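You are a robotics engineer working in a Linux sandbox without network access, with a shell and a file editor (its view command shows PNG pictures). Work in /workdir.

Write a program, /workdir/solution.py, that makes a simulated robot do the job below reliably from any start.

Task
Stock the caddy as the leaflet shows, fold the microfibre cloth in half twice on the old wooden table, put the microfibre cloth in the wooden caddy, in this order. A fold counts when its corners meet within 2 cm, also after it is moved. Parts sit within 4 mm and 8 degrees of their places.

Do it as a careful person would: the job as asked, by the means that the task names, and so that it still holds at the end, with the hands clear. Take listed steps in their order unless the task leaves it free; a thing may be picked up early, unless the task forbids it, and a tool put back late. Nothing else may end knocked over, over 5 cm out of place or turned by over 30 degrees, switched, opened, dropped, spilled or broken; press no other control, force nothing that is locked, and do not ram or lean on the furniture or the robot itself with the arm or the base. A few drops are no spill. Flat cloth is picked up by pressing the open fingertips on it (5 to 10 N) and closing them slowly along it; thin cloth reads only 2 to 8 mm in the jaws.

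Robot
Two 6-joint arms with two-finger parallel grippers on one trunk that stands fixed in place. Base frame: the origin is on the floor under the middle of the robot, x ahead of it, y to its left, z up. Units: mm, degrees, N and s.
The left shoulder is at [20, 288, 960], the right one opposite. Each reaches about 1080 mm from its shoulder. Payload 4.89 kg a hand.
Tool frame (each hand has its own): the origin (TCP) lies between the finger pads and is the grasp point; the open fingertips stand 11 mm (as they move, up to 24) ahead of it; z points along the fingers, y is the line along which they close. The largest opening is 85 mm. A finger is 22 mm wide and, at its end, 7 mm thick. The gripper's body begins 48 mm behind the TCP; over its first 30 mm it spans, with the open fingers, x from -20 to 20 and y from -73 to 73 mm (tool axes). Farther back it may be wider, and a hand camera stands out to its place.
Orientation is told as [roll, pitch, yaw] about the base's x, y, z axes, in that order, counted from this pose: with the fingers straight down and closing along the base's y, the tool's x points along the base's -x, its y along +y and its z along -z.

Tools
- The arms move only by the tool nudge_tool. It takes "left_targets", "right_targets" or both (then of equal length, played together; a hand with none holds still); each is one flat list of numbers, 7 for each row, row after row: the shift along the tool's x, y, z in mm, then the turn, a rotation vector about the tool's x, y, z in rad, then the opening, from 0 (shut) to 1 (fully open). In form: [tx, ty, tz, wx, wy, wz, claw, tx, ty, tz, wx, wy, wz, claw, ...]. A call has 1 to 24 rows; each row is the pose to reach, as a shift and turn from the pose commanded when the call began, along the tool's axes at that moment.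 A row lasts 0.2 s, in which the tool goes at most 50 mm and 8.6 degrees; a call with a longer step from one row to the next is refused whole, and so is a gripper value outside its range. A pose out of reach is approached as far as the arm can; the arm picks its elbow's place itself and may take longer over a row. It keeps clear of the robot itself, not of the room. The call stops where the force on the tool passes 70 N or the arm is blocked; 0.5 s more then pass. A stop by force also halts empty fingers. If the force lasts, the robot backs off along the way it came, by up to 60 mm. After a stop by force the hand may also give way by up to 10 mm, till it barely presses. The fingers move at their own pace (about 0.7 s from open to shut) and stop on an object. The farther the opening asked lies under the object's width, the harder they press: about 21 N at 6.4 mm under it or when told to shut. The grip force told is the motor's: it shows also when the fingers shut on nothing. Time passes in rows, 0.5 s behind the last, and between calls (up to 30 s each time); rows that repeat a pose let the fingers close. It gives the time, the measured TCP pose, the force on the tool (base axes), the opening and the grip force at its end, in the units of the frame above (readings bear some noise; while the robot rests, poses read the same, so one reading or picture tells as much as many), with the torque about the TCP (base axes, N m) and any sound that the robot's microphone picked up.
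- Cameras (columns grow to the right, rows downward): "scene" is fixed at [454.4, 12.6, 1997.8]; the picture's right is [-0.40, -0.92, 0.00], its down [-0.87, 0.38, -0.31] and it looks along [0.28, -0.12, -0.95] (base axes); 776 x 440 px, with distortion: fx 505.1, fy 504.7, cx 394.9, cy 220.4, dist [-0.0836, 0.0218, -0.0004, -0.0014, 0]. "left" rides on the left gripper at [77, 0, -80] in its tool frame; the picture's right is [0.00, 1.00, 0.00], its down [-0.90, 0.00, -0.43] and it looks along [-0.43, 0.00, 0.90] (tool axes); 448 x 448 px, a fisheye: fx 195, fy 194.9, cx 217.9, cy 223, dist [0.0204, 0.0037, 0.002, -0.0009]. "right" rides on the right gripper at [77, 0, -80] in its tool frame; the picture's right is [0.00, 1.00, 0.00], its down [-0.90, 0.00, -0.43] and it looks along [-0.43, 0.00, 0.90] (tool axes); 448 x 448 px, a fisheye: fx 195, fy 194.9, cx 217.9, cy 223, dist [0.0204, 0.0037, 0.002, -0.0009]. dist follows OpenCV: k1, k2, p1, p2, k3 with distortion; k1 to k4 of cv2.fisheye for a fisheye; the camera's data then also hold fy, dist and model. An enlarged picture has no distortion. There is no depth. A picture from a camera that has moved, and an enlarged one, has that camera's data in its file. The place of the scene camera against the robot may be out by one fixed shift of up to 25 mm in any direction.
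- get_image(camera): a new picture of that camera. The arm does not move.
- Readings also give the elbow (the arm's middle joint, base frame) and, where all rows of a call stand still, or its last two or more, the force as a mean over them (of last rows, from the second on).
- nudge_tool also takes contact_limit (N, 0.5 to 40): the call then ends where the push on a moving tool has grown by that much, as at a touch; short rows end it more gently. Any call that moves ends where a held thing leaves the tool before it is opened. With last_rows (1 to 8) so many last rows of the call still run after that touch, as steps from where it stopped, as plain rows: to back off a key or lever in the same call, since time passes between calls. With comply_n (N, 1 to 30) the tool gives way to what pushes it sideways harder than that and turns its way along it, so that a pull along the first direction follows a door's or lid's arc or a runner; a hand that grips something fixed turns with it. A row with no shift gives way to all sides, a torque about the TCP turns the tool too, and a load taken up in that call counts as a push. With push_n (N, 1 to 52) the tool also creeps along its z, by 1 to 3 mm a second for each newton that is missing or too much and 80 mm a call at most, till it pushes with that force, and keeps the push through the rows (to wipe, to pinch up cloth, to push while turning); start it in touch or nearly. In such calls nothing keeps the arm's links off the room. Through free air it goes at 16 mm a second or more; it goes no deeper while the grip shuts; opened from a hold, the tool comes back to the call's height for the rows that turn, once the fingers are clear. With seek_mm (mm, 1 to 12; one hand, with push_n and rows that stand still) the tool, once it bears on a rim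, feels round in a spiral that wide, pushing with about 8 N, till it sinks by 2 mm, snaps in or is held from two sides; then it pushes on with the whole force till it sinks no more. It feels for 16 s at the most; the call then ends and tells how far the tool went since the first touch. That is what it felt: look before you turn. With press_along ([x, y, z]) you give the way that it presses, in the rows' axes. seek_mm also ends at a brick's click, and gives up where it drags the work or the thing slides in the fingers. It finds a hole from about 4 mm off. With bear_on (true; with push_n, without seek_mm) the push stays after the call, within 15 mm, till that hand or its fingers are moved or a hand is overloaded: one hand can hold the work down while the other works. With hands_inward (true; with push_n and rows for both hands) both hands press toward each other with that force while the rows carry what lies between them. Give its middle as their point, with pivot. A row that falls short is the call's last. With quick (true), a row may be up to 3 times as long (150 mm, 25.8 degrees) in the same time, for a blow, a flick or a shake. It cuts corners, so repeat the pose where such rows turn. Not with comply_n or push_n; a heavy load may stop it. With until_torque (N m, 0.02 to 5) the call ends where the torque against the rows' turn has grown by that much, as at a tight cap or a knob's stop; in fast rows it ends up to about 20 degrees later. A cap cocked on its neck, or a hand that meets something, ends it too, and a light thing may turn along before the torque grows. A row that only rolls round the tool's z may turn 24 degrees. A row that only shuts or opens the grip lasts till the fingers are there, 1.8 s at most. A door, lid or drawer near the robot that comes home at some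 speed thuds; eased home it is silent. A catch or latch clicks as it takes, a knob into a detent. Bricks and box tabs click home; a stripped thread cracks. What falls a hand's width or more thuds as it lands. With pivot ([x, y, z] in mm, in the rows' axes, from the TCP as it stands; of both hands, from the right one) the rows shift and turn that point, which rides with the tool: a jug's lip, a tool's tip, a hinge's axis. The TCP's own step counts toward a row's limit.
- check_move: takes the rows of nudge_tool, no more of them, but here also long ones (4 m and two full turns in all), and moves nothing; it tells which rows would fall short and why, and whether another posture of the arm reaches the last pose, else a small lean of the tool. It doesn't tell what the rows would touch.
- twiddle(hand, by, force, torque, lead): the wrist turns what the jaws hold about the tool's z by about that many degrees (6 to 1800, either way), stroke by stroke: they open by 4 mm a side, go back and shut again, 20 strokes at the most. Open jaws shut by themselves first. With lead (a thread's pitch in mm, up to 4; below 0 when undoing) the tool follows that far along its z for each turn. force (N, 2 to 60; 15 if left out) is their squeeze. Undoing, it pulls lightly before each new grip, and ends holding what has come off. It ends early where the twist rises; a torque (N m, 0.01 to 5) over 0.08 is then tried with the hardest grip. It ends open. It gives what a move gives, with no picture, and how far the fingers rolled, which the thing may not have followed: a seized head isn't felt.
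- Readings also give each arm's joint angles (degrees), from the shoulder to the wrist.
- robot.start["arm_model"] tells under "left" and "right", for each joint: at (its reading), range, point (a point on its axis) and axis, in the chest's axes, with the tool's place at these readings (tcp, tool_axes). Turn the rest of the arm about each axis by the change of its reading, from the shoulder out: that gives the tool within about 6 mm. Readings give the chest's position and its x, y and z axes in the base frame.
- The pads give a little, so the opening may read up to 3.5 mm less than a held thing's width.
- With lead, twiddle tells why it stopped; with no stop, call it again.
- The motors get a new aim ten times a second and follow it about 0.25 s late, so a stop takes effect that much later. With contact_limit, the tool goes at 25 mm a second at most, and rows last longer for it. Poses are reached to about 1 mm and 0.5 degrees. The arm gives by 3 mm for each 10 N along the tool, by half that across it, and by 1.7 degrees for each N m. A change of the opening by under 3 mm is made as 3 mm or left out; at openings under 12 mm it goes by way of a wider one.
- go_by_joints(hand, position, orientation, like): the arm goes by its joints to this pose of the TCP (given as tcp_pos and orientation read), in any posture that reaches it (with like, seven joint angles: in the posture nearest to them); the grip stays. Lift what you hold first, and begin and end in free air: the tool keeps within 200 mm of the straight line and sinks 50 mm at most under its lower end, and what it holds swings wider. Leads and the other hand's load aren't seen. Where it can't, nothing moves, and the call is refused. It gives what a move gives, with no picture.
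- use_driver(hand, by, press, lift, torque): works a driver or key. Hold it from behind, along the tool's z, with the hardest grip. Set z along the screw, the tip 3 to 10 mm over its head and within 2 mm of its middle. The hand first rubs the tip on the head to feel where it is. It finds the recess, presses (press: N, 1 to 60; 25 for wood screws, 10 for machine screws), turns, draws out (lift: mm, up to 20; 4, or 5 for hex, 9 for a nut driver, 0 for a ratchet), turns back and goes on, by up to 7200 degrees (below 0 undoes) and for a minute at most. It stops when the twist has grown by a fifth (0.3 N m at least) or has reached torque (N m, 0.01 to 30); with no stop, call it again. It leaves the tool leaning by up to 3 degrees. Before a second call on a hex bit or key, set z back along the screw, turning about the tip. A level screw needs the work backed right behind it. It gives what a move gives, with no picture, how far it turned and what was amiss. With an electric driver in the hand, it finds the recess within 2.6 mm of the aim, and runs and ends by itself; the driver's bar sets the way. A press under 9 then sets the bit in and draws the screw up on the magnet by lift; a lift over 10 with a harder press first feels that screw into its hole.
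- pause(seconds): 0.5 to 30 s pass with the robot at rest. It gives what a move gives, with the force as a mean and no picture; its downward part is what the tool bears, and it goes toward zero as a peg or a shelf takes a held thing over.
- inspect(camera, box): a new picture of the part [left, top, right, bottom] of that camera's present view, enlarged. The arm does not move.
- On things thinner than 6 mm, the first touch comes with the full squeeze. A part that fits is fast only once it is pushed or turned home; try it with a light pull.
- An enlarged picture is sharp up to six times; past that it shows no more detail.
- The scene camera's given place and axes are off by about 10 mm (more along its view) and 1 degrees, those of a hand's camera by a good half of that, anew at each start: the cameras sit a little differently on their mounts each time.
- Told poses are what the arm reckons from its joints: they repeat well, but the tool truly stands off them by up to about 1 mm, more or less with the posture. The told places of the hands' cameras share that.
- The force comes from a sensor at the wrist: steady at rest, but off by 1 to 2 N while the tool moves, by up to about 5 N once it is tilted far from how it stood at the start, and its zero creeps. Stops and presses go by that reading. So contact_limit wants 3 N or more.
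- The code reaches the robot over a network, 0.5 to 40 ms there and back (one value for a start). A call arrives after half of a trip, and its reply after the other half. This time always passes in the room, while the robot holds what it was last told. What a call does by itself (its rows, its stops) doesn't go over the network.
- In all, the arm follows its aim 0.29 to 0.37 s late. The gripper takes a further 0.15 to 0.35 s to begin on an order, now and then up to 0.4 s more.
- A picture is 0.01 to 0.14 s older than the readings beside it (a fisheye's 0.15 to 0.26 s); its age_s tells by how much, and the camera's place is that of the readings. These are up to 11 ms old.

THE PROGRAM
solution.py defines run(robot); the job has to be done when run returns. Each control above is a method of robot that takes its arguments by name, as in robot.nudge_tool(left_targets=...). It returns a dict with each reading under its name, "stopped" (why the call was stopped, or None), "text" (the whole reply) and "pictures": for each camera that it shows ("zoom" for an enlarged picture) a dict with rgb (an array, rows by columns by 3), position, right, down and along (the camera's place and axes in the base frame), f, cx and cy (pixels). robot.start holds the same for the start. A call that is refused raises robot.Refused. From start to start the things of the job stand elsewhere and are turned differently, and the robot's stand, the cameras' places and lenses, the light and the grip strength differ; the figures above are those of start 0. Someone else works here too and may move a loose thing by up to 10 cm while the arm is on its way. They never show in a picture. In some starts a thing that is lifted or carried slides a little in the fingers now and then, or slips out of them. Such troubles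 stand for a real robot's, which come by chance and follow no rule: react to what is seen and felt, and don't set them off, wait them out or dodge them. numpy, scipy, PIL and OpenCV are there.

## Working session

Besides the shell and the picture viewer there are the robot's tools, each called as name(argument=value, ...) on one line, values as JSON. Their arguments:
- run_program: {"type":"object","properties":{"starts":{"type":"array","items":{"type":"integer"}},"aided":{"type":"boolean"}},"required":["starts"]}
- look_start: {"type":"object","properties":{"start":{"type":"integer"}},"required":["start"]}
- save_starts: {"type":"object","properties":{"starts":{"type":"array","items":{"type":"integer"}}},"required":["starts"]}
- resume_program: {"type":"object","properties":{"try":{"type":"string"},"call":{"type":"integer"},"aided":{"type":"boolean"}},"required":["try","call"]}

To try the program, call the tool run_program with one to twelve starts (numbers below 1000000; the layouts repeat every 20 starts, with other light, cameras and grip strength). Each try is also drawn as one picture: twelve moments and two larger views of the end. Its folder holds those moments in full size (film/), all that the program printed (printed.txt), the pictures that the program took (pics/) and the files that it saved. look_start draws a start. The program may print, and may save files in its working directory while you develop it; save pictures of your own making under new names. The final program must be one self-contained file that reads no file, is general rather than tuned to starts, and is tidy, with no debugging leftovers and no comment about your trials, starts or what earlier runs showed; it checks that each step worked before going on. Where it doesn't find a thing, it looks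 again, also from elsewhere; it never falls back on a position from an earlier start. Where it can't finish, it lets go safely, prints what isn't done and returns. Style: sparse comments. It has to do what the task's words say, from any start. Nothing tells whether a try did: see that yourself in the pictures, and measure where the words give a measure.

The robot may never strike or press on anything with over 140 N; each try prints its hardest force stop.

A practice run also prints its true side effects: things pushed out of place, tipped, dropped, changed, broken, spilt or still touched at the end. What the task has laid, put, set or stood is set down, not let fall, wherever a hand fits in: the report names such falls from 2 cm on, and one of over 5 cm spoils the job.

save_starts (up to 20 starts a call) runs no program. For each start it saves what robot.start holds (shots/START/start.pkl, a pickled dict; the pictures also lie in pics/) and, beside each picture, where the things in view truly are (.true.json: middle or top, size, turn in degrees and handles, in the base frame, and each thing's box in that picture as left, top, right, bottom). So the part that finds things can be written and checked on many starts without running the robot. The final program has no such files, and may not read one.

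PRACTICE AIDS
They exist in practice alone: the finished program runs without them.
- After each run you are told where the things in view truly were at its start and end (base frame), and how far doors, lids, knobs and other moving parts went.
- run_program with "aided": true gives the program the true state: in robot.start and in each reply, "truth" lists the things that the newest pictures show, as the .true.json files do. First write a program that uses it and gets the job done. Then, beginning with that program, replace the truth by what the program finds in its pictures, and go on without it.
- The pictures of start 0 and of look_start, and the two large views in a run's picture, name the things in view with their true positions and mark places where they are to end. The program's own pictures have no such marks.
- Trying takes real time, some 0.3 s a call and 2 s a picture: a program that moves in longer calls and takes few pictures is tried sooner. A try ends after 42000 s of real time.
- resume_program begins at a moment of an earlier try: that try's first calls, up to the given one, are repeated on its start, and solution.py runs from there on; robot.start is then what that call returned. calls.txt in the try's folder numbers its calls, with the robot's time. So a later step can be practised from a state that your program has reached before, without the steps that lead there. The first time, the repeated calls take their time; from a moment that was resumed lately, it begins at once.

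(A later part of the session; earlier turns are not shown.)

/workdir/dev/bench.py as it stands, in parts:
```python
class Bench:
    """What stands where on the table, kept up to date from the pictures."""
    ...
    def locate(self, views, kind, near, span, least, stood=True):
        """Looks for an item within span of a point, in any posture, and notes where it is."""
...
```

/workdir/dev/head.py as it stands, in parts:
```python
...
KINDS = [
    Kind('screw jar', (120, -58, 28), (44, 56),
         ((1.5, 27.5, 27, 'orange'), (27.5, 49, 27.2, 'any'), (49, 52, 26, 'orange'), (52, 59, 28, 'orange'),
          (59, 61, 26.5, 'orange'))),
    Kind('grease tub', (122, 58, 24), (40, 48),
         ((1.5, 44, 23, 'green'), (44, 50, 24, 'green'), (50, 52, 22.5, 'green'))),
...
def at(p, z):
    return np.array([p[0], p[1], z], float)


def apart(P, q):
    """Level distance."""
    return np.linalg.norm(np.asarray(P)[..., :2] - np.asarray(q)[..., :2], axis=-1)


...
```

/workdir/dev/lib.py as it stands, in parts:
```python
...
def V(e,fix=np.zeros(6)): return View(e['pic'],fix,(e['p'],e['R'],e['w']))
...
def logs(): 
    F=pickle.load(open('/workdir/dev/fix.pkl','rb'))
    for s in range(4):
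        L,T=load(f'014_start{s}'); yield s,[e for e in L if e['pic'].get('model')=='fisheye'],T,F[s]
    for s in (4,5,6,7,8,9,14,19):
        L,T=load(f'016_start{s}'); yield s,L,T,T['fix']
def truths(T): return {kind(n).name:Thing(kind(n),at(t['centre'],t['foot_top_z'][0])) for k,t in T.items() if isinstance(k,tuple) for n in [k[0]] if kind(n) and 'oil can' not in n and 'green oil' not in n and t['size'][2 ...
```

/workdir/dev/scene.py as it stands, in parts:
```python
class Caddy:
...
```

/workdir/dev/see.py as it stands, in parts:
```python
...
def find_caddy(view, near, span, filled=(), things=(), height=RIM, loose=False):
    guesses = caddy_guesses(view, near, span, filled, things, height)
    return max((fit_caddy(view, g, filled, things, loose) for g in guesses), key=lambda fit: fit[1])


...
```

```bash
cd /workdir && cat dev/items.py && cat dev/head.py && cat dev/t_574.py && cat dev/ed.py
```

```text
SIDEWAYS = grid(np.arange(-8, 9, 2), np.arange(-8, 9, 2), [0]).reshape(-1, 3)
STANDING, LYING, LEANING = np.array([[9, 9, 0, 0, 0], [5, 0, 5, 0, 6], [5, 3, 5, 6, 6]])


def upright(axis):
    """A frame whose z is the axis."""
    x = unit(np.cross([0.0, 1.0, 0.0] if abs(axis[2]) > 0.8 else UP, axis))
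    return np.c_[x, np.cross(axis, x), axis]


class Thing:
    """One of the round items, by the middle of its foot and its axis."""

    def __init__(self, kind, foot, axis=UP):
        self.kind, self.foot, self.axis = kind, np.array(foot, float), unit(axis)
        self.frame = upright(self.axis)
        self.length = kind.parts[-1][1]
        self.radius = max(part[2] for part in kind.parts)
        self.middle = self.foot + self.axis * self.length / 2
        self.stands = self.axis[2] > 0.96

    def moved(self, p, R):
        return Thing(self.kind, p + R @ self.foot, R @ self.axis)

    def cloud(self):
        P = [[0, 0, z] + r * ring(int(r) + 6) for a, b, r, _ in self.kind.parts
             for z in np.linspace(a, b, int((b - a) / 9) + 2)]
        P += [[0, 0, z] + r * ring(int(r) + 1) for z in (0, self.length) for r in (0, self.kind.parts[-1][2] / 2)]
        return self.foot + np.vstack(P) @ self.frame.T

    def blocks(self, eye, P, grow=0.0, reach=1.0):
        """Which lines of sight from the eye to the points pass through it."""
        o, d = (eye - self.foot) @ self.frame, (P - eye) @ self.frame
        dz = np.where(np.abs(d[..., 2]) < 1e-6, 1e-6, d[..., 2])
        closest = -(d[..., :2] @ o[:2]) / np.maximum((d[..., :2] ** 2).sum(-1), 1e-9)
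        hit = np.zeros(P.shape[:-1], bool)
        for a, b, r, _ in self.kind.parts:
            ta, tb = (a - grow - o[2]) / dz, (b + grow - o[2]) / dz
            lo, hi = np.maximum(np.minimum(ta, tb), 0), np.minimum(np.maximum(ta, tb), reach)
            t = np.clip(closest, lo, hi)[..., None]
            hit |= (lo < hi) & (np.linalg.norm(o[:2] + t * d[..., :2], axis=-1) < r + grow)
        return hit

    def outline(self, view, things=()):
        """Points and tangents, in its own frame, of its contour and of the borders between its colours."""
        eye = (view.eye - self.foot) @ self.frame
        P, T, border = [], [], []
        parts = self.kind.parts
        for i, (a, b, r, colour) in enumerate(parts):
            n = ring(int(3 * r) + 4)
            for z, other in ((a, parts[max(i - 1, 0)][3]), (b, colour)):
                P.append([0, 0, z] + r * n)
                T.append(np.cross(UP, n))
                border += [other != colour] * len(n)
            if np.hypot(*eye[:2]) > r + 1:
                angle = np.degrees(np.arccos(r / np.hypot(*eye[:2])))
                count = max(0, int((b - a) / 2.5))
                for side in (-1, 1):
                    edge = r * turn(heading(eye) + side * angle)[:, 0]
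                    P.append(edge + np.linspace(a, b, count + 2)[1:-1, None] * UP)
                    T.append(np.tile(UP, (count, 1)))
                    border += [False] * count
        P, T = np.vstack(P), np.vstack(T)
        W = self.foot + P @ self.frame.T
        ok = np.where(border, ~self.blocks(view.eye, W, -0.1), ~self.blocks(view.eye, W, -0.1, 9.0))
        ok &= view.sees(W, things)
        return P[ok], T[ok]

    def skin(self):
        """Points, normals, areas and colours of its surface, in its own frame."""
        P, N, area, colours = [], [], [], []
        parts = self.kind.parts
        for a, b, r, colour in parts:
            count = int((b - a) / 10) + 1
            for z in np.linspace(a, b, 2 * count + 1)[1::2]:
                P.append([0, 0, z] + 0.9 * r * ring(8))
                N.append(ring(8))
                area += [(b - a) / count * r * np.pi / 4] * 8
                colours += [colour] * 8
        for (_, _, r, colour), z, side in ((parts[0], 0, -1), (parts[-1], self.length, 1)):
            P.append([0, 0, z] + 0.75 * r * ring(8))
            N.append(np.tile(side * UP, (8, 1)))
            area += [r * r * np.pi / 8] * 8
            colours += [colour] * 8
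        return np.vstack(P), np.vstack(N), np.array(area), colours


def fit_thing(view, thing, slack, things=(), reaches=(3, 2, 1.2)):
    """Refines a thing's pose from its edges. slack: how far it may shift and tilt along its own axes."""
    def place(q):
        q = q * slack
        return thing.foot + thing.frame @ q[:3], thing.frame @ Rot.from_rotvec([q[3] / 60, q[4] / 60, 0]).as_matrix()

    def outline(q):
        o, R = place(q)
        now = Thing(thing.kind, o, R[:, 2])
        return [v @ now.frame.T @ R for v in now.outline(view, things)]

    o, R = place(track(view, np.zeros(5), outline, place, reaches, lambda q: np.repeat(0.4 * q, 12)))
    return Thing(thing.kind, o, R[:, 2])


def colour_match(views, kind, feet, axis, things=()):
    """How well the pictures' colours fit the item at each of these feet, from 0 to 1."""
    model = Thing(kind, np.zeros(3), axis)
    P, N, area, colours = model.skin()
    level = np.round(2 * P[:, 2] / model.length).astype(int)
    P, N, ends, colours = P @ model.frame.T, N @ model.frame.T, N[:, 2] != 0, np.array(colours)
    spine = feet[:, None] + np.outer([0.1, 0.5, 0.9], axis) * model.length
    groups = [(name, end, (colours == name) & (ends == end))
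              for name in set(colours) - {'any'} for end in (False, True)]
    hits, shown, weights = np.zeros((3, len(groups), len(feet)))
    around, count = np.zeros((2, len(feet)))
    for view in views:
        line = view.eye - spine[:, 1]
        size = (view.f[0] / np.linalg.norm(line, axis=1)) ** 2
        seen, line = view.sees(spine, things), unit(line)
        weight = np.maximum(line @ N.T - 0.25, 0) * area * size[:, None]
        for i, (name, end, group) in enumerate(groups):
            w = weight[:, group] * seen[:, level[group]]
            glare = 0.25 * (end and name in HUES)
            if name in HUES and abs(axis[2]) < 0.5:
                glare = np.maximum(glare, 0.65 * view.shows('burnt', feet[:, None] + P[group]))
            hits[i] += (w * np.maximum(view.shows(name, feet[:, None] + P[group]), glare)).sum(1)
            shown[i] += w.sum(1)
            weights[i] += weight[:, group].sum(1) + 0.03 * (not end) * area[group].sum() * size
        side = unit(np.cross(axis, line) + 1e-6)[:, None] * (model.radius + 7)
        out = view.shows(kind.parts[0][3], np.concatenate([spine + side, spine - side], 1))
        around += (out * np.tile(seen, 2)).mean(1)
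        count += seen.mean(1)
    share = np.sqrt(weights) / np.maximum(np.sqrt(weights).sum(0), 1e-6)
    match = np.exp((share * np.log(0.02 + (hits + 0.01 * weights) / (shown + 0.05 * weights + 1e-6))).sum(0))
    return match * (1 - 0.6 * around / np.maximum(count, 1e-6)) * ramp(count, 0.3, 0.9)


def edge_match(view, thing, things=()):
    P, T = thing.outline(view, things)
    return view.support(thing.foot + P @ thing.frame.T, T @ thing.frame.T).mean() if len(P) > 15 else 0.0


def settle(views, thing, shifts, things):
    """Tries small shifts of a guess against colours and edges: rating, thing and the picture that shows it best."""
    outlines = [thing.outline(view, things) for view in views]
    i = np.argmax([len(P) * v.f[0] / np.linalg.norm(v.eye - thing.middle) for v, (P, _) in zip(views, outlines)])
    view, (P, T) = views[i], outlines[i]
    if len(P) < 15:
        return 0.0, thing, view
    edges = view.contrast(thing.foot + P @ thing.frame.T, T @ thing.frame.T, shifts)
    rating = edges * np.sqrt(colour_match(views, thing.kind, thing.foot + shifts, thing.axis, things))
    return rating.max(), Thing(thing.kind, thing.foot + shifts[rating.argmax()], thing.axis), view


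def best_thing(views, kind, guesses, things, keep=10):
    """The best of the guesses, a list of (feet, axis), fitted to the pictures, and its rating from 0 to 1."""
    ranked = []
    for feet, axis in guesses:
        match = colour_match(views, kind, feet, axis, things) if len(feet) else np.zeros(1)
        for _ in range(8):
            i = match.argmax()
            if match[i] > 0.15:
                ranked.append((match[i], Thing(kind, feet[i], axis)))
                match = match * (np.linalg.norm(feet - feet[i], axis=1) > 14)
    ranked.sort(key=lambda r: -r[0])
    ranked = sorted((settle(views, thing, SIDEWAYS, things) for _, thing in ranked[:keep]), key=lambda r: -r[0])
    best = None, 0.0
    for rough, thing, view in ranked[:3]:
        if rough > 0.75 * ranked[0][0]:
            rise = abs(thing.axis[2])
            thing = fit_thing(view, thing, STANDING if rise > 0.9 else LYING if rise < 0.1 else LEANING, things)
            colours = colour_match(views, kind, thing.foot[None], thing.axis, things)[0]
            best = max(best, (thing, colours * edge_match(view, thing, things)), key=lambda b: b[1])
    return best


def fallen(kind, spots, ground):
    """Guesses for an item that lies, leans or stands on its head with its middle over one of the spots."""
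    length = kind.parts[-1][1]
    along, radii = np.array([(z - length / 2, r) for a, b, r, _ in kind.parts for z in (a, (a + b) / 2, b)]).T
    guesses = [(spots + length * UP, -UP)] if length < 70 else []
    for yaw, rise in grid(np.arange(0, 360, 15), [-18, 0, 18]).reshape(-1, 2):
        axis = turn(yaw) @ turn(rise, [0, -1, 0])[:, 0]
        under = ground(spots[:, None] + np.outer(along, axis))
        middles = np.c_[spots[:, :2], (under + radii - along * axis[2]).max(1)]
        guesses.append((middles[(rise == 0) | (rise * (under[:, -1] - under[:, 0]) > 0)] - axis * length / 2, axis))
    return guesses


def held_thing(view, held, things):
    """Where the held item lies in the tool's frame now, and a rating: it may have slid or swung in the fingers."""
    p, R, _ = view.hand
    kind = held.kind
    grip = held.foot - held.axis * (held.foot[2] - 14) / held.axis[2] if held.axis[2] < -0.7 else held.middle
    best = held, 0.0
    for swings, sides in (([-5, -2.5, 0, 2.5, 5], [0]), (np.arange(-40, 41, 5), np.arange(-12, 13, 3))):
        guesses = [held.moved(p, R)]
        for swing in swings:
            S = turn(swing, [0, 1, 0])
            thing = held.moved(grip - S @ grip, S)
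            slides = grid(np.arange(kind.hold[0] - held.length - 8, 7), sides).reshape(-1, 2)
            slides = slides @ [thing.axis, np.cross([0, 1, 0], thing.axis)] @ R.T
            guesses.append(settle([view], thing.moved(p, R), slides, things)[:2])
        for thing in guesses[:1] + [g[1] for g in sorted(guesses[1:], key=lambda g: -g[0])[:3]]:
            for slack in ([1, 1, 1, 0, 0], [1, 1, 1, 0.6, 0.6]):
                thing = fit_thing(view, thing, np.array(slack), things, (2, 1.2))
                colours = colour_match([view], kind, thing.foot[None], thing.axis, things)[0]
                now = thing.moved(-p @ R, R.T)
                rating = edge_match(view, thing, things) * np.sqrt(colours)
                rating -= min(0.12, 1.2 * np.linalg.norm(now.axis - held.axis))
                best = max(best, (now, rating), key=lambda b: b[1])
        if best[1] > 0.5:
            break
    return best
"""Stock the caddy as its leaflet shows, fold the cloth in half twice and lay it in the caddy."""
from collections import namedtuple
from contextlib import suppress
from functools import partial

import cv2
import numpy as np
from scipy.ndimage import gaussian_filter1d, maximum_filter
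from scipy.optimize import least_squares
from scipy.sparse import coo_matrix
from scipy.sparse.csgraph import dijkstra
from scipy.spatial.distance import cdist
from scipy.spatial.transform import Rotation as Rot

HANDS = ('left', 'right')
BASES = {'left': np.array([60.0, 420.0, 960.0]), 'right': np.array([60.0, -420.0, 960.0])}
OUTWARD = {'left': np.array([0.0, 130.0, 0.0]), 'right': np.array([0.0, -130.0, 0.0])}
UP = np.array([0.0, 0.0, 1.0])
TABLE = 750.0
RIM, FLOOR = TABLE + 30, TABLE + 6
LIFT = 20.0
ABOVE_ALL = TABLE + 140

# In the leaflet's order. hole: x, y, radius in the caddy's frame (x toward the holes).
# parts: stacked cylinders (from, to, radius, colour). hold: height and width where it is gripped.
Kind = namedtuple('Kind', 'name hole hold parts')
KINDS = [
    Kind('screw jar', (120, -58, 28), (44, 56),
         ((1.5, 27.5, 27, 'orange'), (27.5, 49, 27.2, 'any'), (49, 52, 26, 'orange'), (52, 59, 28, 'orange'),
          (59, 61, 26.5, 'orange'))),
    Kind('grease tub', (122, 58, 24), (40, 48),
         ((1.5, 44, 23, 'green'), (44, 50, 24, 'green'), (50, 52, 22.5, 'green'))),
    Kind('cleaner can', (76, 0, 20), (76, 38),
         ((1.5, 87, 19, 'blue'), (87, 90, 17, 'blue'), (90, 109, 18, 'white'), (109, 112, 15.6, 'white'))),
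    Kind('oil bottle', (69, -76, 16), (52, 30),
         ((1.5, 68, 15, 'yellow'), (68, 79.5, 7.7, 'red'), (79.5, 90, 3.6, 'red'), (90, 102, 1.8, 'red'))),
    Kind('torch', (138, 1, 14), (99, 31),
         ((1.5, 94, 13, 'black'), (94, 116, 15.5, 'black'), (116, 117.5, 13, 'white'))),
    Kind('brush', (69, 76, 12), (51, 22),
         ((1.5, 61, 11, 'red'), (61, 75.5, 10.3, 'any'), (75.5, 87, 10.5, 'grey'), (87, 96, 11.5, 'grey'),
          (96, 107, 8.7, 'grey'))),
]
# Hue rises from the first figure to the second and falls from the third to the fourth; then saturation's rise.
HUES = {'red': (-20, -8, 12, 17, (0.3, 0.5)), 'orange': (8, 13, 23, 28, (0.2, 0.45)),
        'yellow': (34, 39, 54, 64, (0.52, 0.66)), 'green': (70, 100, 165, 185, (0.08, 0.2)),
        'blue': (192, 206, 235, 255, (0.14, 0.3))}


class Failed(Exception):
    """The job can't go on."""


class Retry(Exception):
    """This attempt at a step came to nothing."""


def unit(v):
    v = np.asarray(v, float)
    return v / np.maximum(np.linalg.norm(v, axis=-1, keepdims=True), 1e-9)


def at(p, z):
    return np.array([p[0], p[1], z], float)


def apart(P, q):
    """Level distance."""
    return np.linalg.norm(np.asarray(P)[..., :2] - np.asarray(q)[..., :2], axis=-1)


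def turn(deg, axis=UP):
    return Rot.from_rotvec(unit(axis) * np.radians(deg)).as_matrix()


def tool(yaw=0.0, pitch=0.0, roll=0.0):
    return Rot.from_euler('xyz', [roll, pitch, yaw], degrees=True).as_matrix() @ np.diag([-1.0, 1.0, -1.0])


def rotvec(R):
    return Rot.from_matrix(R).as_rotvec()


def heading(v):
    return float(np.degrees(np.arctan2(v[1], v[0])))


def ramp(x, a, b):
    return np.clip((x - a) / (b - a), 0, 1)


def grid(*axes):
    return np.stack(np.meshgrid(*axes, indexing='ij'), -1).astype(float)


def ring(n):
    a = np.linspace(0, 2 * np.pi, n, endpoint=False)
    return np.c_[np.cos(a), np.sin(a), np.zeros(n)]
exec(open('/workdir/dev/replay.py').read())
r=Run('062_start574'); r.calibrate(); K=kind('brush')
b=Bench(r.body); b.caddy=Caddy(r.pose); b.edge=539; b.filled=KINDS[:5]
for n in (148,150): b.locate([r.view(n,38)],K,np.array([744,-370,803.]),15,.22)
th=b.loose.pop(K); print(th.foot,th.axis)
v=r.view(155,20.); p,R,_=v.hand; seen=th.moved(-p@R,R.T); held=Thing(K,seen.foot*[1,0,1],seen.axis*[1,0,1]); bias=np.zeros((2,3))
print('held',held.foot,held.axis); ims=[]
for n in (155,159,164,167,170):
    v=r.view(n,20.); p,R,_=v.hand
    before=Thing(K,*[held.foot,held.axis]+bias); now,rating=held_thing(v,before,[b.caddy,*b.things()])
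    ch=np.array([now.foot-before.foot,now.axis-before.axis]); t0=before.moved(p,R); T=[b.caddy,*b.things()]
    prior=edge_match(v,t0,T)*np.sqrt(colour_match([v],K,t0.foot[None],t0.axis,T)[0])
    print(n,'p',p,'foot',held.moved(p,R).foot,'change',ch[0],np.degrees(ch[1]),'rating %.2f prior %.2f'%(rating,prior))
    im=v.rgb.copy()
    for t,c in ((t0,(0,255,255)),(now.moved(p,R),(255,255,0))):
        P,_=t.outline(v,T); dots(im,v.project(t.foot+P@t.frame.T),c)
    ims.append(im)
    if n==155: bias=ch
    else:
        slid,swung=(ch-np.clip(ch,-NOISE,NOISE))*(rating>.35); held=Thing(K,held.foot+slid,held.axis+swung)
sheet(ims,3)
def sub(f,a,b):
    f='/workdir/dev/'+f+'.py'; s=open(f).read(); assert s.count(a)==1,(f,a,s.count(a)); open(f,'w').write(s.replace(a,b))
def between(f,a,b,new):
    f='/workdir/dev/'+f+'.py'; s=open(f).read(); i=s.index(a); j=s.index(b,i) if b else len(s); open(f,'w').write(s[:i]+new+s[j:])
```

```bash
cd /workdir && cat dev/see.py && cat dev/t_rate.py dev/t_rate2.py dev/t_rate3.py; cat dev/lib.py; ls dev
```

```text
class Boxes:
    """Boxes in a frame, as something that hides the view."""

    def __init__(self, p, R, boxes):
        self.p, self.R, self.boxes = p, R, np.array(boxes, float)

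    def blocks(self, eye, P, grow=0.0):
        o, d = (eye - self.p) @ self.R, (P - eye) @ self.R
        d = np.where(np.abs(d) < 1e-6, 1e-6, d)
        hit = np.zeros(P.shape[:-1], bool)
        for low, high in self.boxes:
            a, b = (low - grow - o) / d, (high + grow - o) / d
            enter, leave = np.minimum(a, b).max(-1), np.maximum(a, b).min(-1)
            hit |= (enter <= leave) & (enter <= 1) & (leave >= 0)
        return hit


class View:
    """A picture with its camera. fix: how that camera truly sits (shift, turn), in its own axes."""

    def __init__(self, pic, fix, hand=None):
        self.pic, self.hand = pic, hand
        self.rgb = np.asarray(pic['rgb'])
        self.f = np.array([pic['f'], pic.get('fy', pic['f'])], float)
        self.c = np.array([pic['cx'], pic['cy']]) - 0.5
        self.fisheye = pic.get('model') == 'fisheye'
        self.told = Rot.from_matrix(np.array([pic[k] for k in ('right', 'down', 'along')], float).T)
        self.tone = np.sqrt(self.rgb.astype('f4'))
        self.tints = None
        self.mount(fix)

    def mount(self, fix):
        self.eye = np.asarray(self.pic['position'], float) + self.told.apply(fix[:3])
        self.axes = (self.told * Rot.from_rotvec(fix[3:])).as_matrix()

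    def project(self, P):
        d = (P - self.eye) @ self.axes
        if self.fisheye:
            r = np.maximum(np.hypot(d[..., 0], d[..., 1]), 1e-9)
            a = np.minimum(np.arctan2(r, d[..., 2]), 1.5)
            s = a * np.polyval([*self.pic['dist'][::-1], 1], a * a) / r
        else:
            s = 1 / np.maximum(d[..., 2], 1e-3)
        return d[..., :2] * s[..., None] * self.f + self.c

    def inside(self, uv):
        ok = ((uv > 4) & (uv < np.array(self.rgb.shape[1::-1]) - 5)).all(-1)
        return ok & (np.linalg.norm(uv - self.c, axis=-1) < 212) if self.fisheye else ok

    def sees(self, P, things=()):
        """Which points are in the picture, hidden neither by the hand nor by the things."""
        p, R, width = self.hand
        ok = self.inside(self.project(P)) & ~Boxes(p, R, hand_boxes(width)[:-1]).blocks(self.eye, P)
        for thing in things:
            ok &= ~thing.blocks(self.eye, P, 1.5)
        return ok

    def flat(self, image, P):
        uv = self.project(P).astype('f4')
        return cv2.remap(image, uv[..., 0], uv[..., 1], cv2.INTER_LINEAR, borderMode=cv2.BORDER_REPLICATE)

    def tint(self, colour):
        """How well each pixel fits a colour, from 0 to 1."""
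        if self.tints is None:
            h, s, v = cv2.split(cv2.cvtColor(cv2.GaussianBlur(self.rgb.astype('f4') / 255, (0, 0), 0.6),
                                             cv2.COLOR_RGB2HSV))
            h, burnt, v = (h + 60) % 360 - 60, ramp(v, 0.9, 0.97), v / np.percentile(v, 85)
            self.tints = {name: ramp(h, a, b) * ramp(h, d, c) * ramp(s, *strong) * ramp(v, 0.06, 0.14)
                          for name, (a, b, c, d, strong) in HUES.items()}
            light_yellow = burnt * ramp(h, 48, 54) * ramp(h, 68, 62) * ramp(s, 0.14, 0.28)
            self.tints.update(white=ramp(s, 0.36, 0.16) * ramp(v, 0.25, 0.55), any=np.ones_like(v),
                              black=ramp(v, 0.5, 0.33) * ramp(s, 0.55, 0.38), pale=1 - s,
                              grey=ramp(v, 0.85, 0.55) * ramp(s, 0.4, 0.24), burnt=burnt * ramp(s, 0.45, 0.3),
                              yellow=np.maximum(self.tints['yellow'], light_yellow))
        return self.tints[colour]

    def shows(self, colour, P):
        uv = np.clip(np.round(self.project(P)).astype(int), 0, np.array(self.rgb.shape[1::-1]) - 1)
        return self.tint(colour)[uv[..., 1], uv[..., 0]]

    def edges(self, P, T, reach, image=None):
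        """The strongest edge within reach (px) of each point, across its tangent: place, normal, strength."""
        uv = self.project(P)
        t = unit(self.project(P + 0.2 * T) - uv)
        n = t[:, ::-1] * [1, -1]
        s = np.arange(-reach - 2.5, reach + 2.6, 0.5)
        cut = 0
        for k in (-1, 0, 1):
            q = ((uv + k * t)[:, None] + n[:, None] * s[:, None]).astype('f4')
            cut = cut + cv2.remap(self.tone if image is None else image, q[..., 0], q[..., 1], cv2.INTER_CUBIC,
                                  borderMode=cv2.BORDER_REPLICATE) / 3
        g = np.linalg.norm(np.atleast_3d(gaussian_filter1d(cut, 1.5, axis=1, order=1)), axis=2)
        peaks = g * (g >= maximum_filter(g, (1, 3))) * np.exp(-0.5 * (s / reach) ** 2)
        i = np.argmax(peaks[:, 4:-4], 1) + 4
        a, b, c = (g[np.arange(len(i)), i + k] for k in (-1, 0, 1))
        off = s[i] + 0.5 * np.clip(0.5 * (a - c) / np.minimum(a - 2 * b + c, -1e-6), -1, 1)
        return uv + n * off[:, None], n, b * (b >= np.maximum(a, c))

    def contrast(self, P, T, shifts):
        """For each shift of the points, how much of them lies on edges along their tangents, from 0 to 1."""
        step = max(1.0, 1.2 * self.f[0] / np.linalg.norm(P.mean(0) - self.eye))
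        n = unit(self.project(P + 0.2 * T) - self.project(P))[:, ::-1] * [step, -step]
        uv = self.project(P + shifts[:, None])
        a, b = (cv2.remap(self.tone, *cv2.split((uv + s * n).astype('f4')), cv2.INTER_LINEAR,
                          borderMode=cv2.BORDER_REPLICATE) for s in (-1, 1))
        change = np.linalg.norm(a - b, axis=2)
        return (change / (change + 1.2)).mean(1)

    def misfit(self, P, found, normals):
        return ((self.project(P) - found) * normals).sum(1)

    def support(self, P, T, mm=0.7):
        """How well an edge bears out each point, from 0 to 1."""
        slack = max(0.8, mm * self.f[0] / np.median(np.linalg.norm(P - self.eye, axis=1)))
        found, n, strength = self.edges(P, T, 3 * slack)
        return ramp(strength, 0.04, 0.14) * ramp(np.abs(self.misfit(P, found, n)), 1.6 * slack, 0.6 * slack)


def solve(residuals, x, scale=0.7):
    """Least squares that shrugs off outliers."""
    for loss in ('soft_l1', 'cauchy'):
        x = x + least_squares(lambda d: residuals(x + d), np.zeros(len(x)), loss=loss, f_scale=scale,
                              x_scale='jac', max_nfev=25).x
    return x


def track(view, pose, outline, place, reaches, prior=None):
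    """Fits pose to the picture's edges. outline(pose) gives model points and tangents, place their frame."""
    for reach in reaches:
        P, T = outline(pose)
        if len(P) < 12:
            break
        o, R = place(pose)
        scale = view.f[0] / np.median(np.linalg.norm(o + P @ R.T - view.eye, axis=1))
        found, n, strength = view.edges(o + P @ R.T, T @ R.T, max(1.5, reach * scale))
        weight = ramp(strength, 0.03, 0.15)

        def residuals(q):
            o, R = place(q)
            return np.r_[weight * view.misfit(o + P @ R.T, found, n), prior(q) if prior else []]

        pose = solve(residuals, pose, max(0.6, 0.25 * scale))
    return pose


def caddy_frame(pose):
    return np.array([pose[0], pose[1], pose[3]]), turn(pose[2])


def caddy_edges(filled):
    """Points and tangents of the edges of the caddy's top."""
    P, T = [], []
    for kind in KINDS:
        if kind not in filled:
            x, y, r = kind.hole
            P.append([x, y, 0] + r * ring(40))
            T.append(np.cross(UP, ring(40)))
    for x0, x1, y in ((-160, 160, 103), (-154, 45, 97)):
        corners = np.array([[x0, -y, 0], [x1, -y, 0], [x1, y, 0], [x0, y, 0]], float)
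        for a, b in zip(corners, np.roll(corners, -1, 0)):
            P.append(np.linspace(a, b, int(np.linalg.norm(b - a) / 5))[1:-1])
            T.append(np.tile(unit(b - a), (len(P[-1]), 1)))
    return np.vstack(P), np.vstack(T)


def caddy_guesses(view, near, span, filled, things, height):
    """The likeliest poses (x, y, yaw, height) of the caddy within span of a point."""
    cell, pad = 2.0, 100
    steps = np.arange(-int(span / cell) - pad, int(span / cell) + pad + 1) * cell
    G = grid(near[0] + steps, near[1] + steps, [height])[:, :, 0]
    seen = view.sees(G, things).astype('f4')
    flat = cv2.GaussianBlur(view.flat(view.tone, G), (0, 0), 0.7)
    gx, gy = np.gradient(flat, axis=(0, 1))
    energy = (gx * gx + gy * gy).sum(2) + 0.05
    fields = [cv2.GaussianBlur(f.sum(2) / energy * seen, (0, 0), 0.7) for f in (gx * gx - gy * gy, 2 * gx * gy)]
    P, T = caddy_edges(filled)
    guesses = []
    for yaw in np.arange(-42, 42.1, 1.5):
        i, j = np.round((P @ turn(yaw).T)[:, :2] / cell + pad).astype(int).T
        t = T @ turn(yaw).T
        masks = np.zeros((3, 2 * pad + 1, 2 * pad + 1), 'f4')
        masks[:, i, j] = t[:, 1] ** 2 - t[:, 0] ** 2, -2 * t[:, 0] * t[:, 1], np.ones(len(t))
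        a, b, count = (cv2.matchTemplate(f, m, cv2.TM_CCORR) for f, m in zip(fields + [seen], masks))
        score = (a + b) / np.maximum(count, 0.45 * len(P))
        for _ in range(2):
            i, j = np.unravel_index(score.argmax(), score.shape)
            guesses.append((score[i, j], np.r_[G[i + pad, j + pad, :2], yaw, height]))
            score[max(i - 2, 0):i + 3, max(j - 2, 0):j + 3] = 0
    return [pose for _, pose in sorted(guesses, key=lambda g: -g[0])[:4]]


def fit_caddy(view, pose, filled, things, loose=False):
    """Refines a pose of the caddy (its height too, if loose) and rates it from 0 to 1."""
    P, T = caddy_edges(filled)

    def outline(q):
        o, R = caddy_frame(q)
        ok = view.sees(o + P @ R.T, things)
        return P[ok], T[ok]

    height = pose[3]
    pose = track(view, pose, outline, lambda q: caddy_frame(q if loose else [*q[:3], height]),
                 (5, 4, 3, 2, 1.5) if loose else (2.5, 2, 1.2), lambda q: [0.01 * (q[3] - height)])
    (p, t), (o, R) = outline(pose), caddy_frame(pose)
    if len(p) < 40:
        return pose, 0.0
    return pose, view.support(o + p @ R.T, t @ R.T, 1.2 if loose else 0.7).sum() / max(len(p), 0.3 * len(P))


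def find_caddy(view, near, span, filled=(), things=(), height=RIM, loose=False):
    guesses = caddy_guesses(view, near, span, filled, things, height)
    return max((fit_caddy(view, g, filled, things, loose) for g in guesses), key=lambda fit: fit[1])


def calibrate(views, poses):
    """The camera's true mounting and the caddy's pose from several views of it, with the share of edges that agree."""
    P, T = caddy_edges(())
    poses = list(poses)
    x = np.r_[np.zeros(6), np.mean(poses, 0)]
    for reach in (4, 2.5):
        marks = []
        for view, pose in zip(views, poses):
            o, R = caddy_frame(pose)
            ok = view.sees(o + P @ R.T)
            found, n, strength = view.edges(o + P[ok] @ R.T, T[ok] @ R.T, reach)
            marks.append((P[ok][strength > 0.08], found[strength > 0.08], n[strength > 0.08]))

        def residuals(x):
            o, R = caddy_frame(x[6:])
            for view in views:
                view.mount(x[:6] * MOUNT)
            return np.concatenate([v.misfit(o + p @ R.T, found, n) for v, (p, found, n) in zip(views, marks)])

        x = solve(residuals, x)
        agree = np.split(np.abs(residuals(x)) < 1.5, np.cumsum([len(m[0]) for m in marks])[:-1])
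        poses = [x[6:]] * len(views)
    return x[:6] * MOUNT, x[6:], min(a.mean() for a in agree)


MOUNT = np.array([1, 1, 1, 0.003, 0.003, 0.003])
"""collects candidate poses of held items with the parts of their ratings -> dev/cand_K.pkl"""
exec(open('/workdir/dev/replay.py').read())
def parts(view,thing,things):
    P,T=thing.outline(view,things)
    if len(P)<=15: return None
    s=view.support(thing.foot+P@thing.frame.T,T@thing.frame.T)
    return dict(z=P[:,2],side=np.abs(T[:,2])>.5,s=s,col=colour_match([view],thing.kind,thing.foot[None],thing.axis,things)[0])
def cands(view,held,things):
    p,R,_=view.hand; kind=held.kind; out=[]
    grip=held.foot-held.axis*(held.foot[2]-14)/held.axis[2] if held.axis[2]<-0.7 else held.middle
    guesses=[]
    for swing in [-5,-2.5,0,2.5,5]:
        S=turn(swing,[0,1,0]); thing=held.moved(grip-S@grip,S)
        slides=grid(np.arange(kind.hold[0]-held.length-8,7),[0]).reshape(-1,2)@[thing.axis,np.cross([0,1,0],thing.axis)]@R.T
        guesses.append(settle([view],thing.moved(p,R),slides,things)[:2])
    for j,thing in enumerate([held.moved(p,R)]+[g[1] for g in sorted(guesses,key=lambda g:-g[0])]):
        for slack in ([1,1,1,0,0],[1,1,1,.6,.6]):
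            thing=fit_thing(view,thing,np.array(slack),things,(2,1.2)); now=thing.moved(-p@R,R.T); d=parts(view,thing,things)
            if d: out.append(dict(d,j=j,dfoot=now.foot-held.foot,dmid=now.middle-held.middle,daxis=now.axis-held.axis,foot=now.foot,axis=now.axis))
    return out
if __name__=='__main__':
  rows=[]; part=int(sys.argv[1])
  for d in sorted(glob.glob('/workdir/runs/04[38]_start*')+glob.glob('/workdir/runs/052_start*'))[part::2]:
    LOG,TT=load(d.split('/')[-1]); caddy=Caddy(TT['pose']); held=None
    for e in LOG:
        if not e['tag'].startswith(('held','reference')): continue
        T=[(np.linalg.norm(np.array(t['centre'])-e['p']),t) for t in e['truth'] if 'centre' in t and kind(t['name']) and 'vice' not in t['name']]
        t=min(T,key=lambda a:a[0]-(a[1]['centre'][2]>816)*30)[1]; K=kind(t['name']); v=V(e,TT['fix']); p,R=e['p'],e['R']; c=(np.array(t['centre'])-p)@R
        ref=e['tag'].startswith('reference')
        if ref: held=Thing(K,at(t['centre'],t['foot_top_z'][0])).moved(-p@R,R.T); c0=c
        if held is None or held.kind is not K: continue
        C=cands(v,held,[caddy]); rows.append(dict(run=d.split('/')[-1],n=e['n'],kind=K.name,ref=ref,true=c-c0,C=C))
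        if ref and C: q=max([q for q in C if q['j']==0] or C,key=lambda q:q['s'].mean()); held=Thing(K,q['foot'],q['axis'])
    pickle.dump(rows,open(f'/workdir/dev/cand_{part}.pkl','wb'))
  if part==0:
    r=Run('062_start574'); r.calibrate(); K=kind('brush'); caddy=Caddy(r.pose); held=Thing(K,[-.77,0,64.43],[.005,0,-1])
    for n in (155,159,164,167,170): rows.append(dict(run='574',n=n,kind='brush',ref=n==155,true=np.zeros(3),C=cands(r.view(n,20.),held,[caddy,*map(caddy.seated,KINDS[:5])])))
    pickle.dump(rows,open(f'/workdir/dev/cand_{part}.pkl','wb'))
import pickle,numpy as np
np.set_printoptions(precision=2,suppress=True,linewidth=200)
rows=sum((pickle.load(open(f'/workdir/dev/cand_{i}.pkl','rb')) for i in (0,1)),[])
print(len(rows),sum(r['run']=='574' for r in rows))
pen=lambda q:min(.12,1.2*np.linalg.norm(q['daxis']))
m=lambda a:a.mean() if len(a) else 0.
def rings(q):
    c=~q['side']; return [q['s'][c&(np.abs(q['z']-z)<.01)] for z in np.unique(q['z'][c].round(2))]
RAT={'R0':lambda q:q['s'].mean()*q['col']**.5-pen(q),
 'cross':lambda q:m(q['s'][~q['side']])*q['col']**.5-pen(q),
 'geo':lambda q:(m(q['s'][~q['side']])*m(q['s'][q['side']]))**.5*q['col']**.5-pen(q),
 'R0+shift':lambda q:q['s'].mean()*q['col']**.5-min(.2,1.2*np.linalg.norm(q['daxis'])+.012*np.linalg.norm(q['dfoot']))}
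if __name__=='__main__':
  for name,f in RAT.items():
    print(name)
    for k in sorted({r['kind'] for r in rows}):
        M=[];S=[]
        for r in rows:
            if r['kind']!=k or not r['C']: continue
            err=np.array([np.linalg.norm(q['dmid']-r['true']) for q in r['C']]); v=np.array([f(q) for q in r['C']])
            if (err<3).any() and (err>4).any(): (S if np.linalg.norm(r['true'])>3 else M).append(v[err<3].max()-v[err>4].max())
        M=np.sort(M); print('  %-12s still n=%3d'%(k,len(M)),M[:6],'| slid',np.sort(S)[:8])
exec(open('/workdir/dev/t_rate2.py').read().split("if __name__")[0])
f=RAT['R0']
for r in rows:
    if not r['C']: continue
    err=np.array([np.linalg.norm(q['dmid']-r['true']) for q in r['C']]); v=np.array([f(q) for q in r['C']])
    if (err<3).any() and (err>4).any() and v[err<3].max()-v[err>4].max()<0.01:
        a=r['C'][np.where(err<3,v,-9).argmax()]; b=r['C'][np.where(err>4,v,-9).argmax()]
        print(r['run'],r['n'],r['kind'],'ref' if r['ref'] else '','true',r['true'])
        for t,q in (('good',a),('bad ',b)): print('    ',t,'j%d'%q['j'],'%.2f'%f(q),q['dfoot'].round(1),'sw %.1f'%np.degrees(q['daxis'][0]),'col %.2f side %.2f(%d)'%(q['col'],m(q['s'][q['side']]),q['side'].sum()),' '.join('%.2f(%d)'%(s.mean(),len(s)) for s in rings(q)))
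import sys,pickle,os,time
for f in os.environ.get('PARTS','head geo see').split():
    exec(open(f'/workdir/dev/{f}.py').read())
np.set_printoptions(precision=2, suppress=True, linewidth=200)
def load(r): return pickle.load(open(f'/workdir/runs/{r}/log.pkl','rb'))
def V(e,fix=np.zeros(6)): return View(e['pic'],fix,(e['p'],e['R'],e['w']))
def sheet(ims,cols,name='pics/m.png'):
    h=max(i.shape[0] for i in ims); w=max(i.shape[1] for i in ims)
    ims=[np.pad(i,((0,h-i.shape[0]),(0,w-i.shape[1]),(0,0))) for i in ims]
    while len(ims)%cols: ims.append(ims[0]*0)
    cv2.imwrite(name,np.vstack([np.hstack(ims[i:i+cols]) for i in range(0,len(ims),cols)])[...,::-1])
def dots(im,uv,col=(0,255,255),k=1):
    for u in uv*k+(k-1)/2:
        if 0<=u[0]<im.shape[1]-.5 and 0<=u[1]<im.shape[0]-.5: im[int(round(u[1])),int(round(u[0]))]=col
    return im
kind=lambda n:([k for k in KINDS if k.name.split()[-1] in n]+[None])[0]
def logs(): 
    F=pickle.load(open('/workdir/dev/fix.pkl','rb'))
    for s in range(4):
        L,T=load(f'014_start{s}'); yield s,[e for e in L if e['pic'].get('model')=='fisheye'],T,F[s]
    for s in (4,5,6,7,8,9,14,19):
        L,T=load(f'016_start{s}'); yield s,L,T,T['fix']
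def truths(T): return {kind(n).name:Thing(kind(n),at(t['centre'],t['foot_top_z'][0])) for k,t in T.items() if isinstance(k,tuple) for n in [k[0]] if kind(n) and 'oil can' not in n and 'green oil' not in n and t['size'][2]<125 and 'vice' not in n}
base.py
bench.py
body.py
cam.py
cand_0.pkl
cand_1.pkl
cl.py
dbg.py
e1.py
e10.py
e11.py
e12.py
e13.py
e14.py
e15.py
e16.py
e17.py
e18.py
e19.py
e2.py
e20.py
e21.py
e22.py
e23.py
e24.py
e3.py
e4.py
e5.py
e6.py
e7.py
e8.py
e9.py
ed.py
final.py
fix.pkl
fold.py
geo.py
grid.py
head.py
items.py
j28.py
j29.py
j40.py
j53.py
j60.py
j61.py
judge.py
lib.py
lint.py
logm.py
main.py
mk.sh
mont.py
off.py
opt.py
poses.pkl
poses2.pkl
rep.py
rep2.py
replay.py
scene.py
see.py
sh.py
spy.py
stock.py
strips.pkl
t_574.py
t_bias.py
t_col.py
t_fold.py
t_fold2.py
t_hang.py
t_hang2.py
t_hang3.py
t_held.py
t_held2.py
t_held3.py
t_leaf.py
t_lie.py
t_lie2.py
t_low.py
t_orig.py
t_pack.py
t_plan.py
t_plan2.py
t_pose.py
t_pose2.py
t_pose3.py
t_rate.py
t_rate2.py
t_rate3.py
t_reg.py
t_roll.py
t_see.py
t_side.py
t_stage.py
t_strip.py
v.sh
var.py
var0.py
```

```bash
cd /workdir && cat dev/replay.py dev/t_col.py; cat dev/bench.py; cat dev/t_pose3.py | head -40; cp dev/cand_0.pkl dev/cand_old_0.pkl; cp dev/cand_1.pkl dev/cand_old_1.pkl; python dev/t_rate2.py | head -9
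```

```text
"""Offline views of an unaided run: Run(name).view(n)"""
import os,glob,json; os.environ['PARTS']='head geo see items scene body bench stock'
exec(open('/workdir/dev/lib.py').read())
class Run:
    def __init__(s,name):
        s.d=f'/workdir/runs/{name}/pics/'; st=pickle.load(open(f"/workdir/shots/{name.split('start')[1]}/start.pkl",'rb'))
        s.body=Body(type('R',(),{'start':st})); s.fix=np.zeros(6)
        s.names=sorted(os.path.basename(f)[:-5] for f in glob.glob(s.d+'*.json') if 'right' in f or 'zoom' in f)
    def view(s,n,w=85):
        f=s.d+[x for x in s.names if int(x[:3])==n][0]; pic=json.load(open(f+'.json')); pic['rgb']=cv2.imread(f+'.png')[...,::-1].copy()
        L=s.body.lens; A=np.array([pic[k] for k in('right','down','along')]).T; B=np.array([L[k] for k in('right','down','along')]).T
        R=Rot.from_matrix(A@B.T).as_matrix(); p=np.array(pic['position'])-R@L['position']
        if 'zoom' not in f: pic=dict(L,**pic)
        return View(pic,s.fix,(p,R,w))
    def calibrate(s):
        views=[s.view(int(x[:3])) for x in s.names[1:7]]
        pose,rating=find_caddy(views[0],(690,-250,1170),300,loose=True)
        poses=[find_caddy(v,pose,30,height=pose[3],loose=True)[0] for v in views]
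        s.fix,s.pose,agree=calibrate(views,poses); print('calib',s.fix,s.pose,agree)
note=lambda *a,**k:None
exec(open('/workdir/dev/replay.py').read())
r=Run('062_start574'); r.calibrate(); K=kind('brush'); caddy=Caddy(r.pose)
for n in (155,164,167,170):
    v=r.view(n,20.); p,R,_=v.hand; t=Thing(K,[-.5,-.7,63.2],[0,0,-1]).moved(p,R)
    sp=t.foot+np.outer([.1,.5,.9],t.axis)*t.length; line=unit(v.eye-t.middle); face=unit(line-(line@t.axis)*t.axis)
    print(n,v.sees(sp),v.sees(sp+t.radius*face),colour_match([v],K,t.foot[None],t.axis,[caddy]))


class Bench:
    """What stands where on the table, kept up to date from the pictures."""

    def __init__(self, body):
        self.body = body
        self.loose, self.filled = {}, []
        self.caddy = self.leaflet = self.edge = None

    def things(self, but=None):
        return [t for t in [*self.loose.values(), *map(self.caddy.seated, self.filled)] if t.kind is not but]

    def obstacles(self, but=None):
        return np.vstack([self.leaflet] + [t.cloud() for t in self.things(but)])

    def places(self):
        return {None: self.caddy.top, **{t.kind: t.middle for t in self.things()}}

    def changed(self, places):
        return any(kind not in places or np.linalg.norm(p - places[kind]) > 7 for kind, p in self.places().items())

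    def survey(self):
        """Finds the caddy, learns from it how the camera truly sits, and then finds the rest."""
        body = self.body
        body.go({'left': PARK})
        for eye in ((690, -250, 1170), (640, -90, 1170), (760, -300, 1150), (600, -200, 1120)):
            body.fix = np.zeros(6)
            views = [body.look_from(eye, tool())]
            pose, rating = find_caddy(views[0], eye, 300, loose=True)
            if rating < 0.4:
                continue
            for dx, dy, z, yaw, pitch in ((60, -170, 1050, 0, 0), (40, -80, 1070, 80, 0), (-10, -40, 1040, 140, -15),
                                          (40, 60, 1040, -80, 0), (-90, 100, 1110, 10, -25)):
                views.append(body.look_from((pose[0] + dx, pose[1] + dy, z), tool(yaw, pitch)))
            poses = [find_caddy(view, pose, 30, height=pose[3], loose=True)[0] for view in views]
            body.fix, pose, agree = calibrate(views, poses)
            self.caddy = Caddy(pose)
            foot, yaw, seen = find_leaflet([views[0], views[-1]], at(pose, TABLE))
            self.leaflet = leaflet_cloud(foot, yaw)
            self.edge, sharp = find_edge(views, self.caddy)
            note('survey', body.fix / MOUNT, pose, agree, seen, sharp)
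            if agree > 0.7 and abs(pose[3] - RIM) < 4 and seen > 0.25 and sharp > 0.35:
                for kind in KINDS:
                    self.locate(views, kind, at(pose, 0) + [60, -120, 0], 380, 0.2)
                return
        raise Failed('the caddy, the leaflet and the table could not be made out')

    def locate(self, views, kind, near, span, least, stood=True):
        """Looks for an item within span of a point, in any posture, and notes where it is."""
        others, seat = [self.caddy, *self.things(kind)], self.caddy.seated(kind)
        steps = np.arange(-span, span + 1, 5)
        spots = grid(near[0] + steps, near[1] + steps, [0]).reshape(-1, 3)
        spots = spots[spots[:, 0] > self.edge]
        spots[:, 2] = self.caddy.ground(spots)
        marks = spots[:, None] + grid([-12, 0, 12], [-12, 0, 12], [12, 35]).reshape(-1, 3)
        hint = np.mean([(view.shows(kind.parts[0][3], marks) * view.inside(view.project(marks))).max(1)
                        for view in views], 0)
        spots = spots[(hint > 0.3) | (apart(spots, near) < 20)]
        guesses = [(spots[apart(spots, seat.foot) > 7], UP), (seat.foot[None], UP)]
        thing, rating = best_thing(views, kind, guesses, others)
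        if rating < (least if stood else 0.65):
            guesses = fallen(kind, spots[np.round(spots[:, :2].sum(1) / 5) % 2 == 0], self.caddy.ground)
            other, better = best_thing(views, kind, guesses, others, keep=40)
            note('fallen', better)
            if better > max(rating + 0.05, 0.3):
                thing, rating = other, better
        note('locate', kind.name, len(views), span, rating, thing=thing)
        if rating < least:
            return False
        self.forget(kind)
        if thing.stands and apart(thing.foot, seat.foot) < 7:
            self.filled.append(kind)
        else:
            self.loose[kind] = thing
        return True

    def forget(self, kind):
        self.loose.pop(kind, None)
        self.filled = [other for other in self.filled if other is not kind]

    def follow_caddy(self, view, held=()):
        """Finds the caddy anew, in case it was moved; tells whether the picture shows it."""
        things = [*self.loose.values(), *held]
        pose, rating = fit_caddy(view, self.caddy.pose, self.filled, [*self.things(), *held])
        least = 0.6
        if rating < 0.8:
            other = find_caddy(view, pose, 130, self.filled, things, pose[3])[0]
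            other, better = fit_caddy(view, other, self.filled, things + [*map(Caddy(other).seated, self.filled)])
            if better > max(rating + 0.12, 0.66):
                pose, rating = other, better
            elif apart(other, pose) < 2 and apart(pose, self.caddy.pose) < 2:
                least = 0.45
        note('caddy', rating, caddy=pose)
        if rating > least:
            self.caddy = Caddy(pose)
        return rating > least

    def follow_things(self, view, but=None, held=()):
        """Looks for the loose items near the hand that are no longer where they were."""
        for kind, thing in list(self.loose.items()):
            others = [self.caddy, *self.things(kind), *held]
            spine = thing.foot + np.outer([0.1, 0.5, 0.9], thing.axis) * thing.length
            if kind is not but and np.linalg.norm(thing.middle - view.eye) < 380 and view.sees(spine, others).all():
                match = colour_match([view], kind, thing.foot[None], thing.axis, others)[0]
                if match * edge_match(view, thing, others) < 0.2:
                    self.locate([view], kind, thing.middle, 130, 0.42)
import os,glob; os.environ['PARTS']='head geo see items scene'
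exec(open('/workdir/dev/lib.py').read())
src=open('/workdir/dev/fold.py').read(); exec(src[:src.index('class Folder')])
D=pickle.load(open('/workdir/dev/poses.pkl','rb'))
def cl(e):
    t=[t for t in e['truth'] or [] if 'cloth' in t['name']]
    return np.array(t[0]['own_corners']) if t else None
out={}
for n,st,k,c,o,eye,plain in D:
    if k!='fish': continue
    L,T=load(n); I=[i for i,e in enumerate(L) if e['tag'].startswith('in place')]; e=L[I[st]]
    after=cl(next(e for e in L[I[st]+1:] if e['p'][2]>950 and cl(e) is not None))
    P=Patch(o); p,yaw=ridge(P,STAGES[st]); H=hand_poses(STAGES[st].grips,p,yaw)
    force=[l for l in open(f'/workdir/runs/{n}/notes.txt') if ' pinch ' in l][st]
    out[n,st]=dict(o=o,c=c,left=np.array(e['left'][0]),right=e['p'],after=after,pinch=force,lo=e['left'][1],R=e['R'])
    if n.startswith('027'): print(n,st,e['left'][0]-H['left'][0],e['p']-H['right'][0])
pickle.dump(out,open('/workdir/dev/poses2.pkl','wb'))
807 5
R0
  brush        still n=143 [-0.34 -0.34 -0.22 -0.14 -0.13 -0.1 ] | slid [-0.03  0.25  0.32  0.56]
  cleaner can  still n= 38 [0.09 0.14 0.14 0.15 0.15 0.16] | slid [0.07 0.35]
  grease tub   still n=  9 [0.09 0.16 0.18 0.18 0.21 0.23] | slid [0.3  0.32 0.4 ]
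  oil bottle   still n= 55 [-0.06 -0.05 -0.04 -0.04 -0.    0.02] | slid [-0.01  0.06  0.39  0.41]
  screw jar    still n=  1 [0.3] | slid [0.25 0.27 0.3  0.31 0.33 0.33 0.42]
  torch        still n= 93 [-0.12 -0.1  -0.01  0.01  0.02  0.03] | slid [-0.01  0.06  0.16  0.19  0.24]
cross
```

```bash
cd /workdir && cat > dev/t_det.py <<'EOF'
"""offline detection: rating and error of each item from the survey pictures, and the best false rating"""
import os; os.environ['PARTS']='head geo see items scene body bench'
exec(open('/workdir/dev/lib.py').read())
got=[]
def note(tag,*a,**k):
    if tag=='locate': got.append((a[3],k['thing']))
out=[]
for s,L,T,fix in logs():
    tr=truths(T); views=[V(e,fix) for e in L[:6]]
    b=Bench(None); b.caddy=Caddy(T['pose']) if 'pose' in T else None
    if b.caddy is None:
        pose,_=find_caddy(views[0],(690,-250,1170),300,loose=True); b.caddy=Caddy(pose)
    b.edge=500; row=[]
    for K in KINDS:
        b.locate(views,K,at(b.caddy.pose,0)+[60,-120,0],380,.2); r,t=got[-1]
        row.append('%.2f/%.1f'%(r,apart(t.foot,tr[K.name].foot) if t and K.name in tr else -1))
    print(s,len(L),*row,flush=True)
EOF
time python dev/t_det.py
```

```text
0 14 0.46/0.8 0.81/1.1 0.78/0.7 0.66/1.8 0.62/0.9 0.67/0.6
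1 14 0.38/2.7 0.73/1.3 0.84/1.4 0.66/1.9 0.84/2.5 0.44/2.1
2 14 0.31/0.4 0.80/0.6 0.82/1.6 0.22/8.3 0.86/1.2 0.46/1.8
3 14 0.68/2.5 0.77/3.2 0.75/2.8 0.74/2.2 0.24/252.4 0.63/3.2
4 13 0.59/1.5 0.87/1.5 0.80/1.3 0.52/0.9 0.76/0.3 0.60/1.5
5 13 0.64/0.2 0.71/0.8 0.77/2.0 0.53/1.0 0.76/1.1 0.66/1.2
6 13 0.60/2.7 0.89/2.1 0.72/2.4 0.74/1.5 0.69/2.2 0.72/1.7
7 13 0.66/2.3 0.77/2.0 0.52/2.6 0.49/1.4 0.76/2.9 0.54/1.9
8 13 0.76/3.0 0.81/1.2 0.83/0.0 0.48/1.3 0.83/0.7 0.58/2.0
9 13 0.68/1.8 0.53/1.2 0.88/0.9 0.57/0.8 0.23/6.1 0.62/2.8
14 13 0.58/2.0 0.81/0.3 0.56/1.7 0.48/3.4 0.74/3.2 0.50/0.8
19 13 0.72/2.4 0.72/1.0 0.72/1.1 0.57/0.9 0.72/0.9 0.56/2.0
real	1m0.362s
user	1m11.518s
sys	0m1.142s
```

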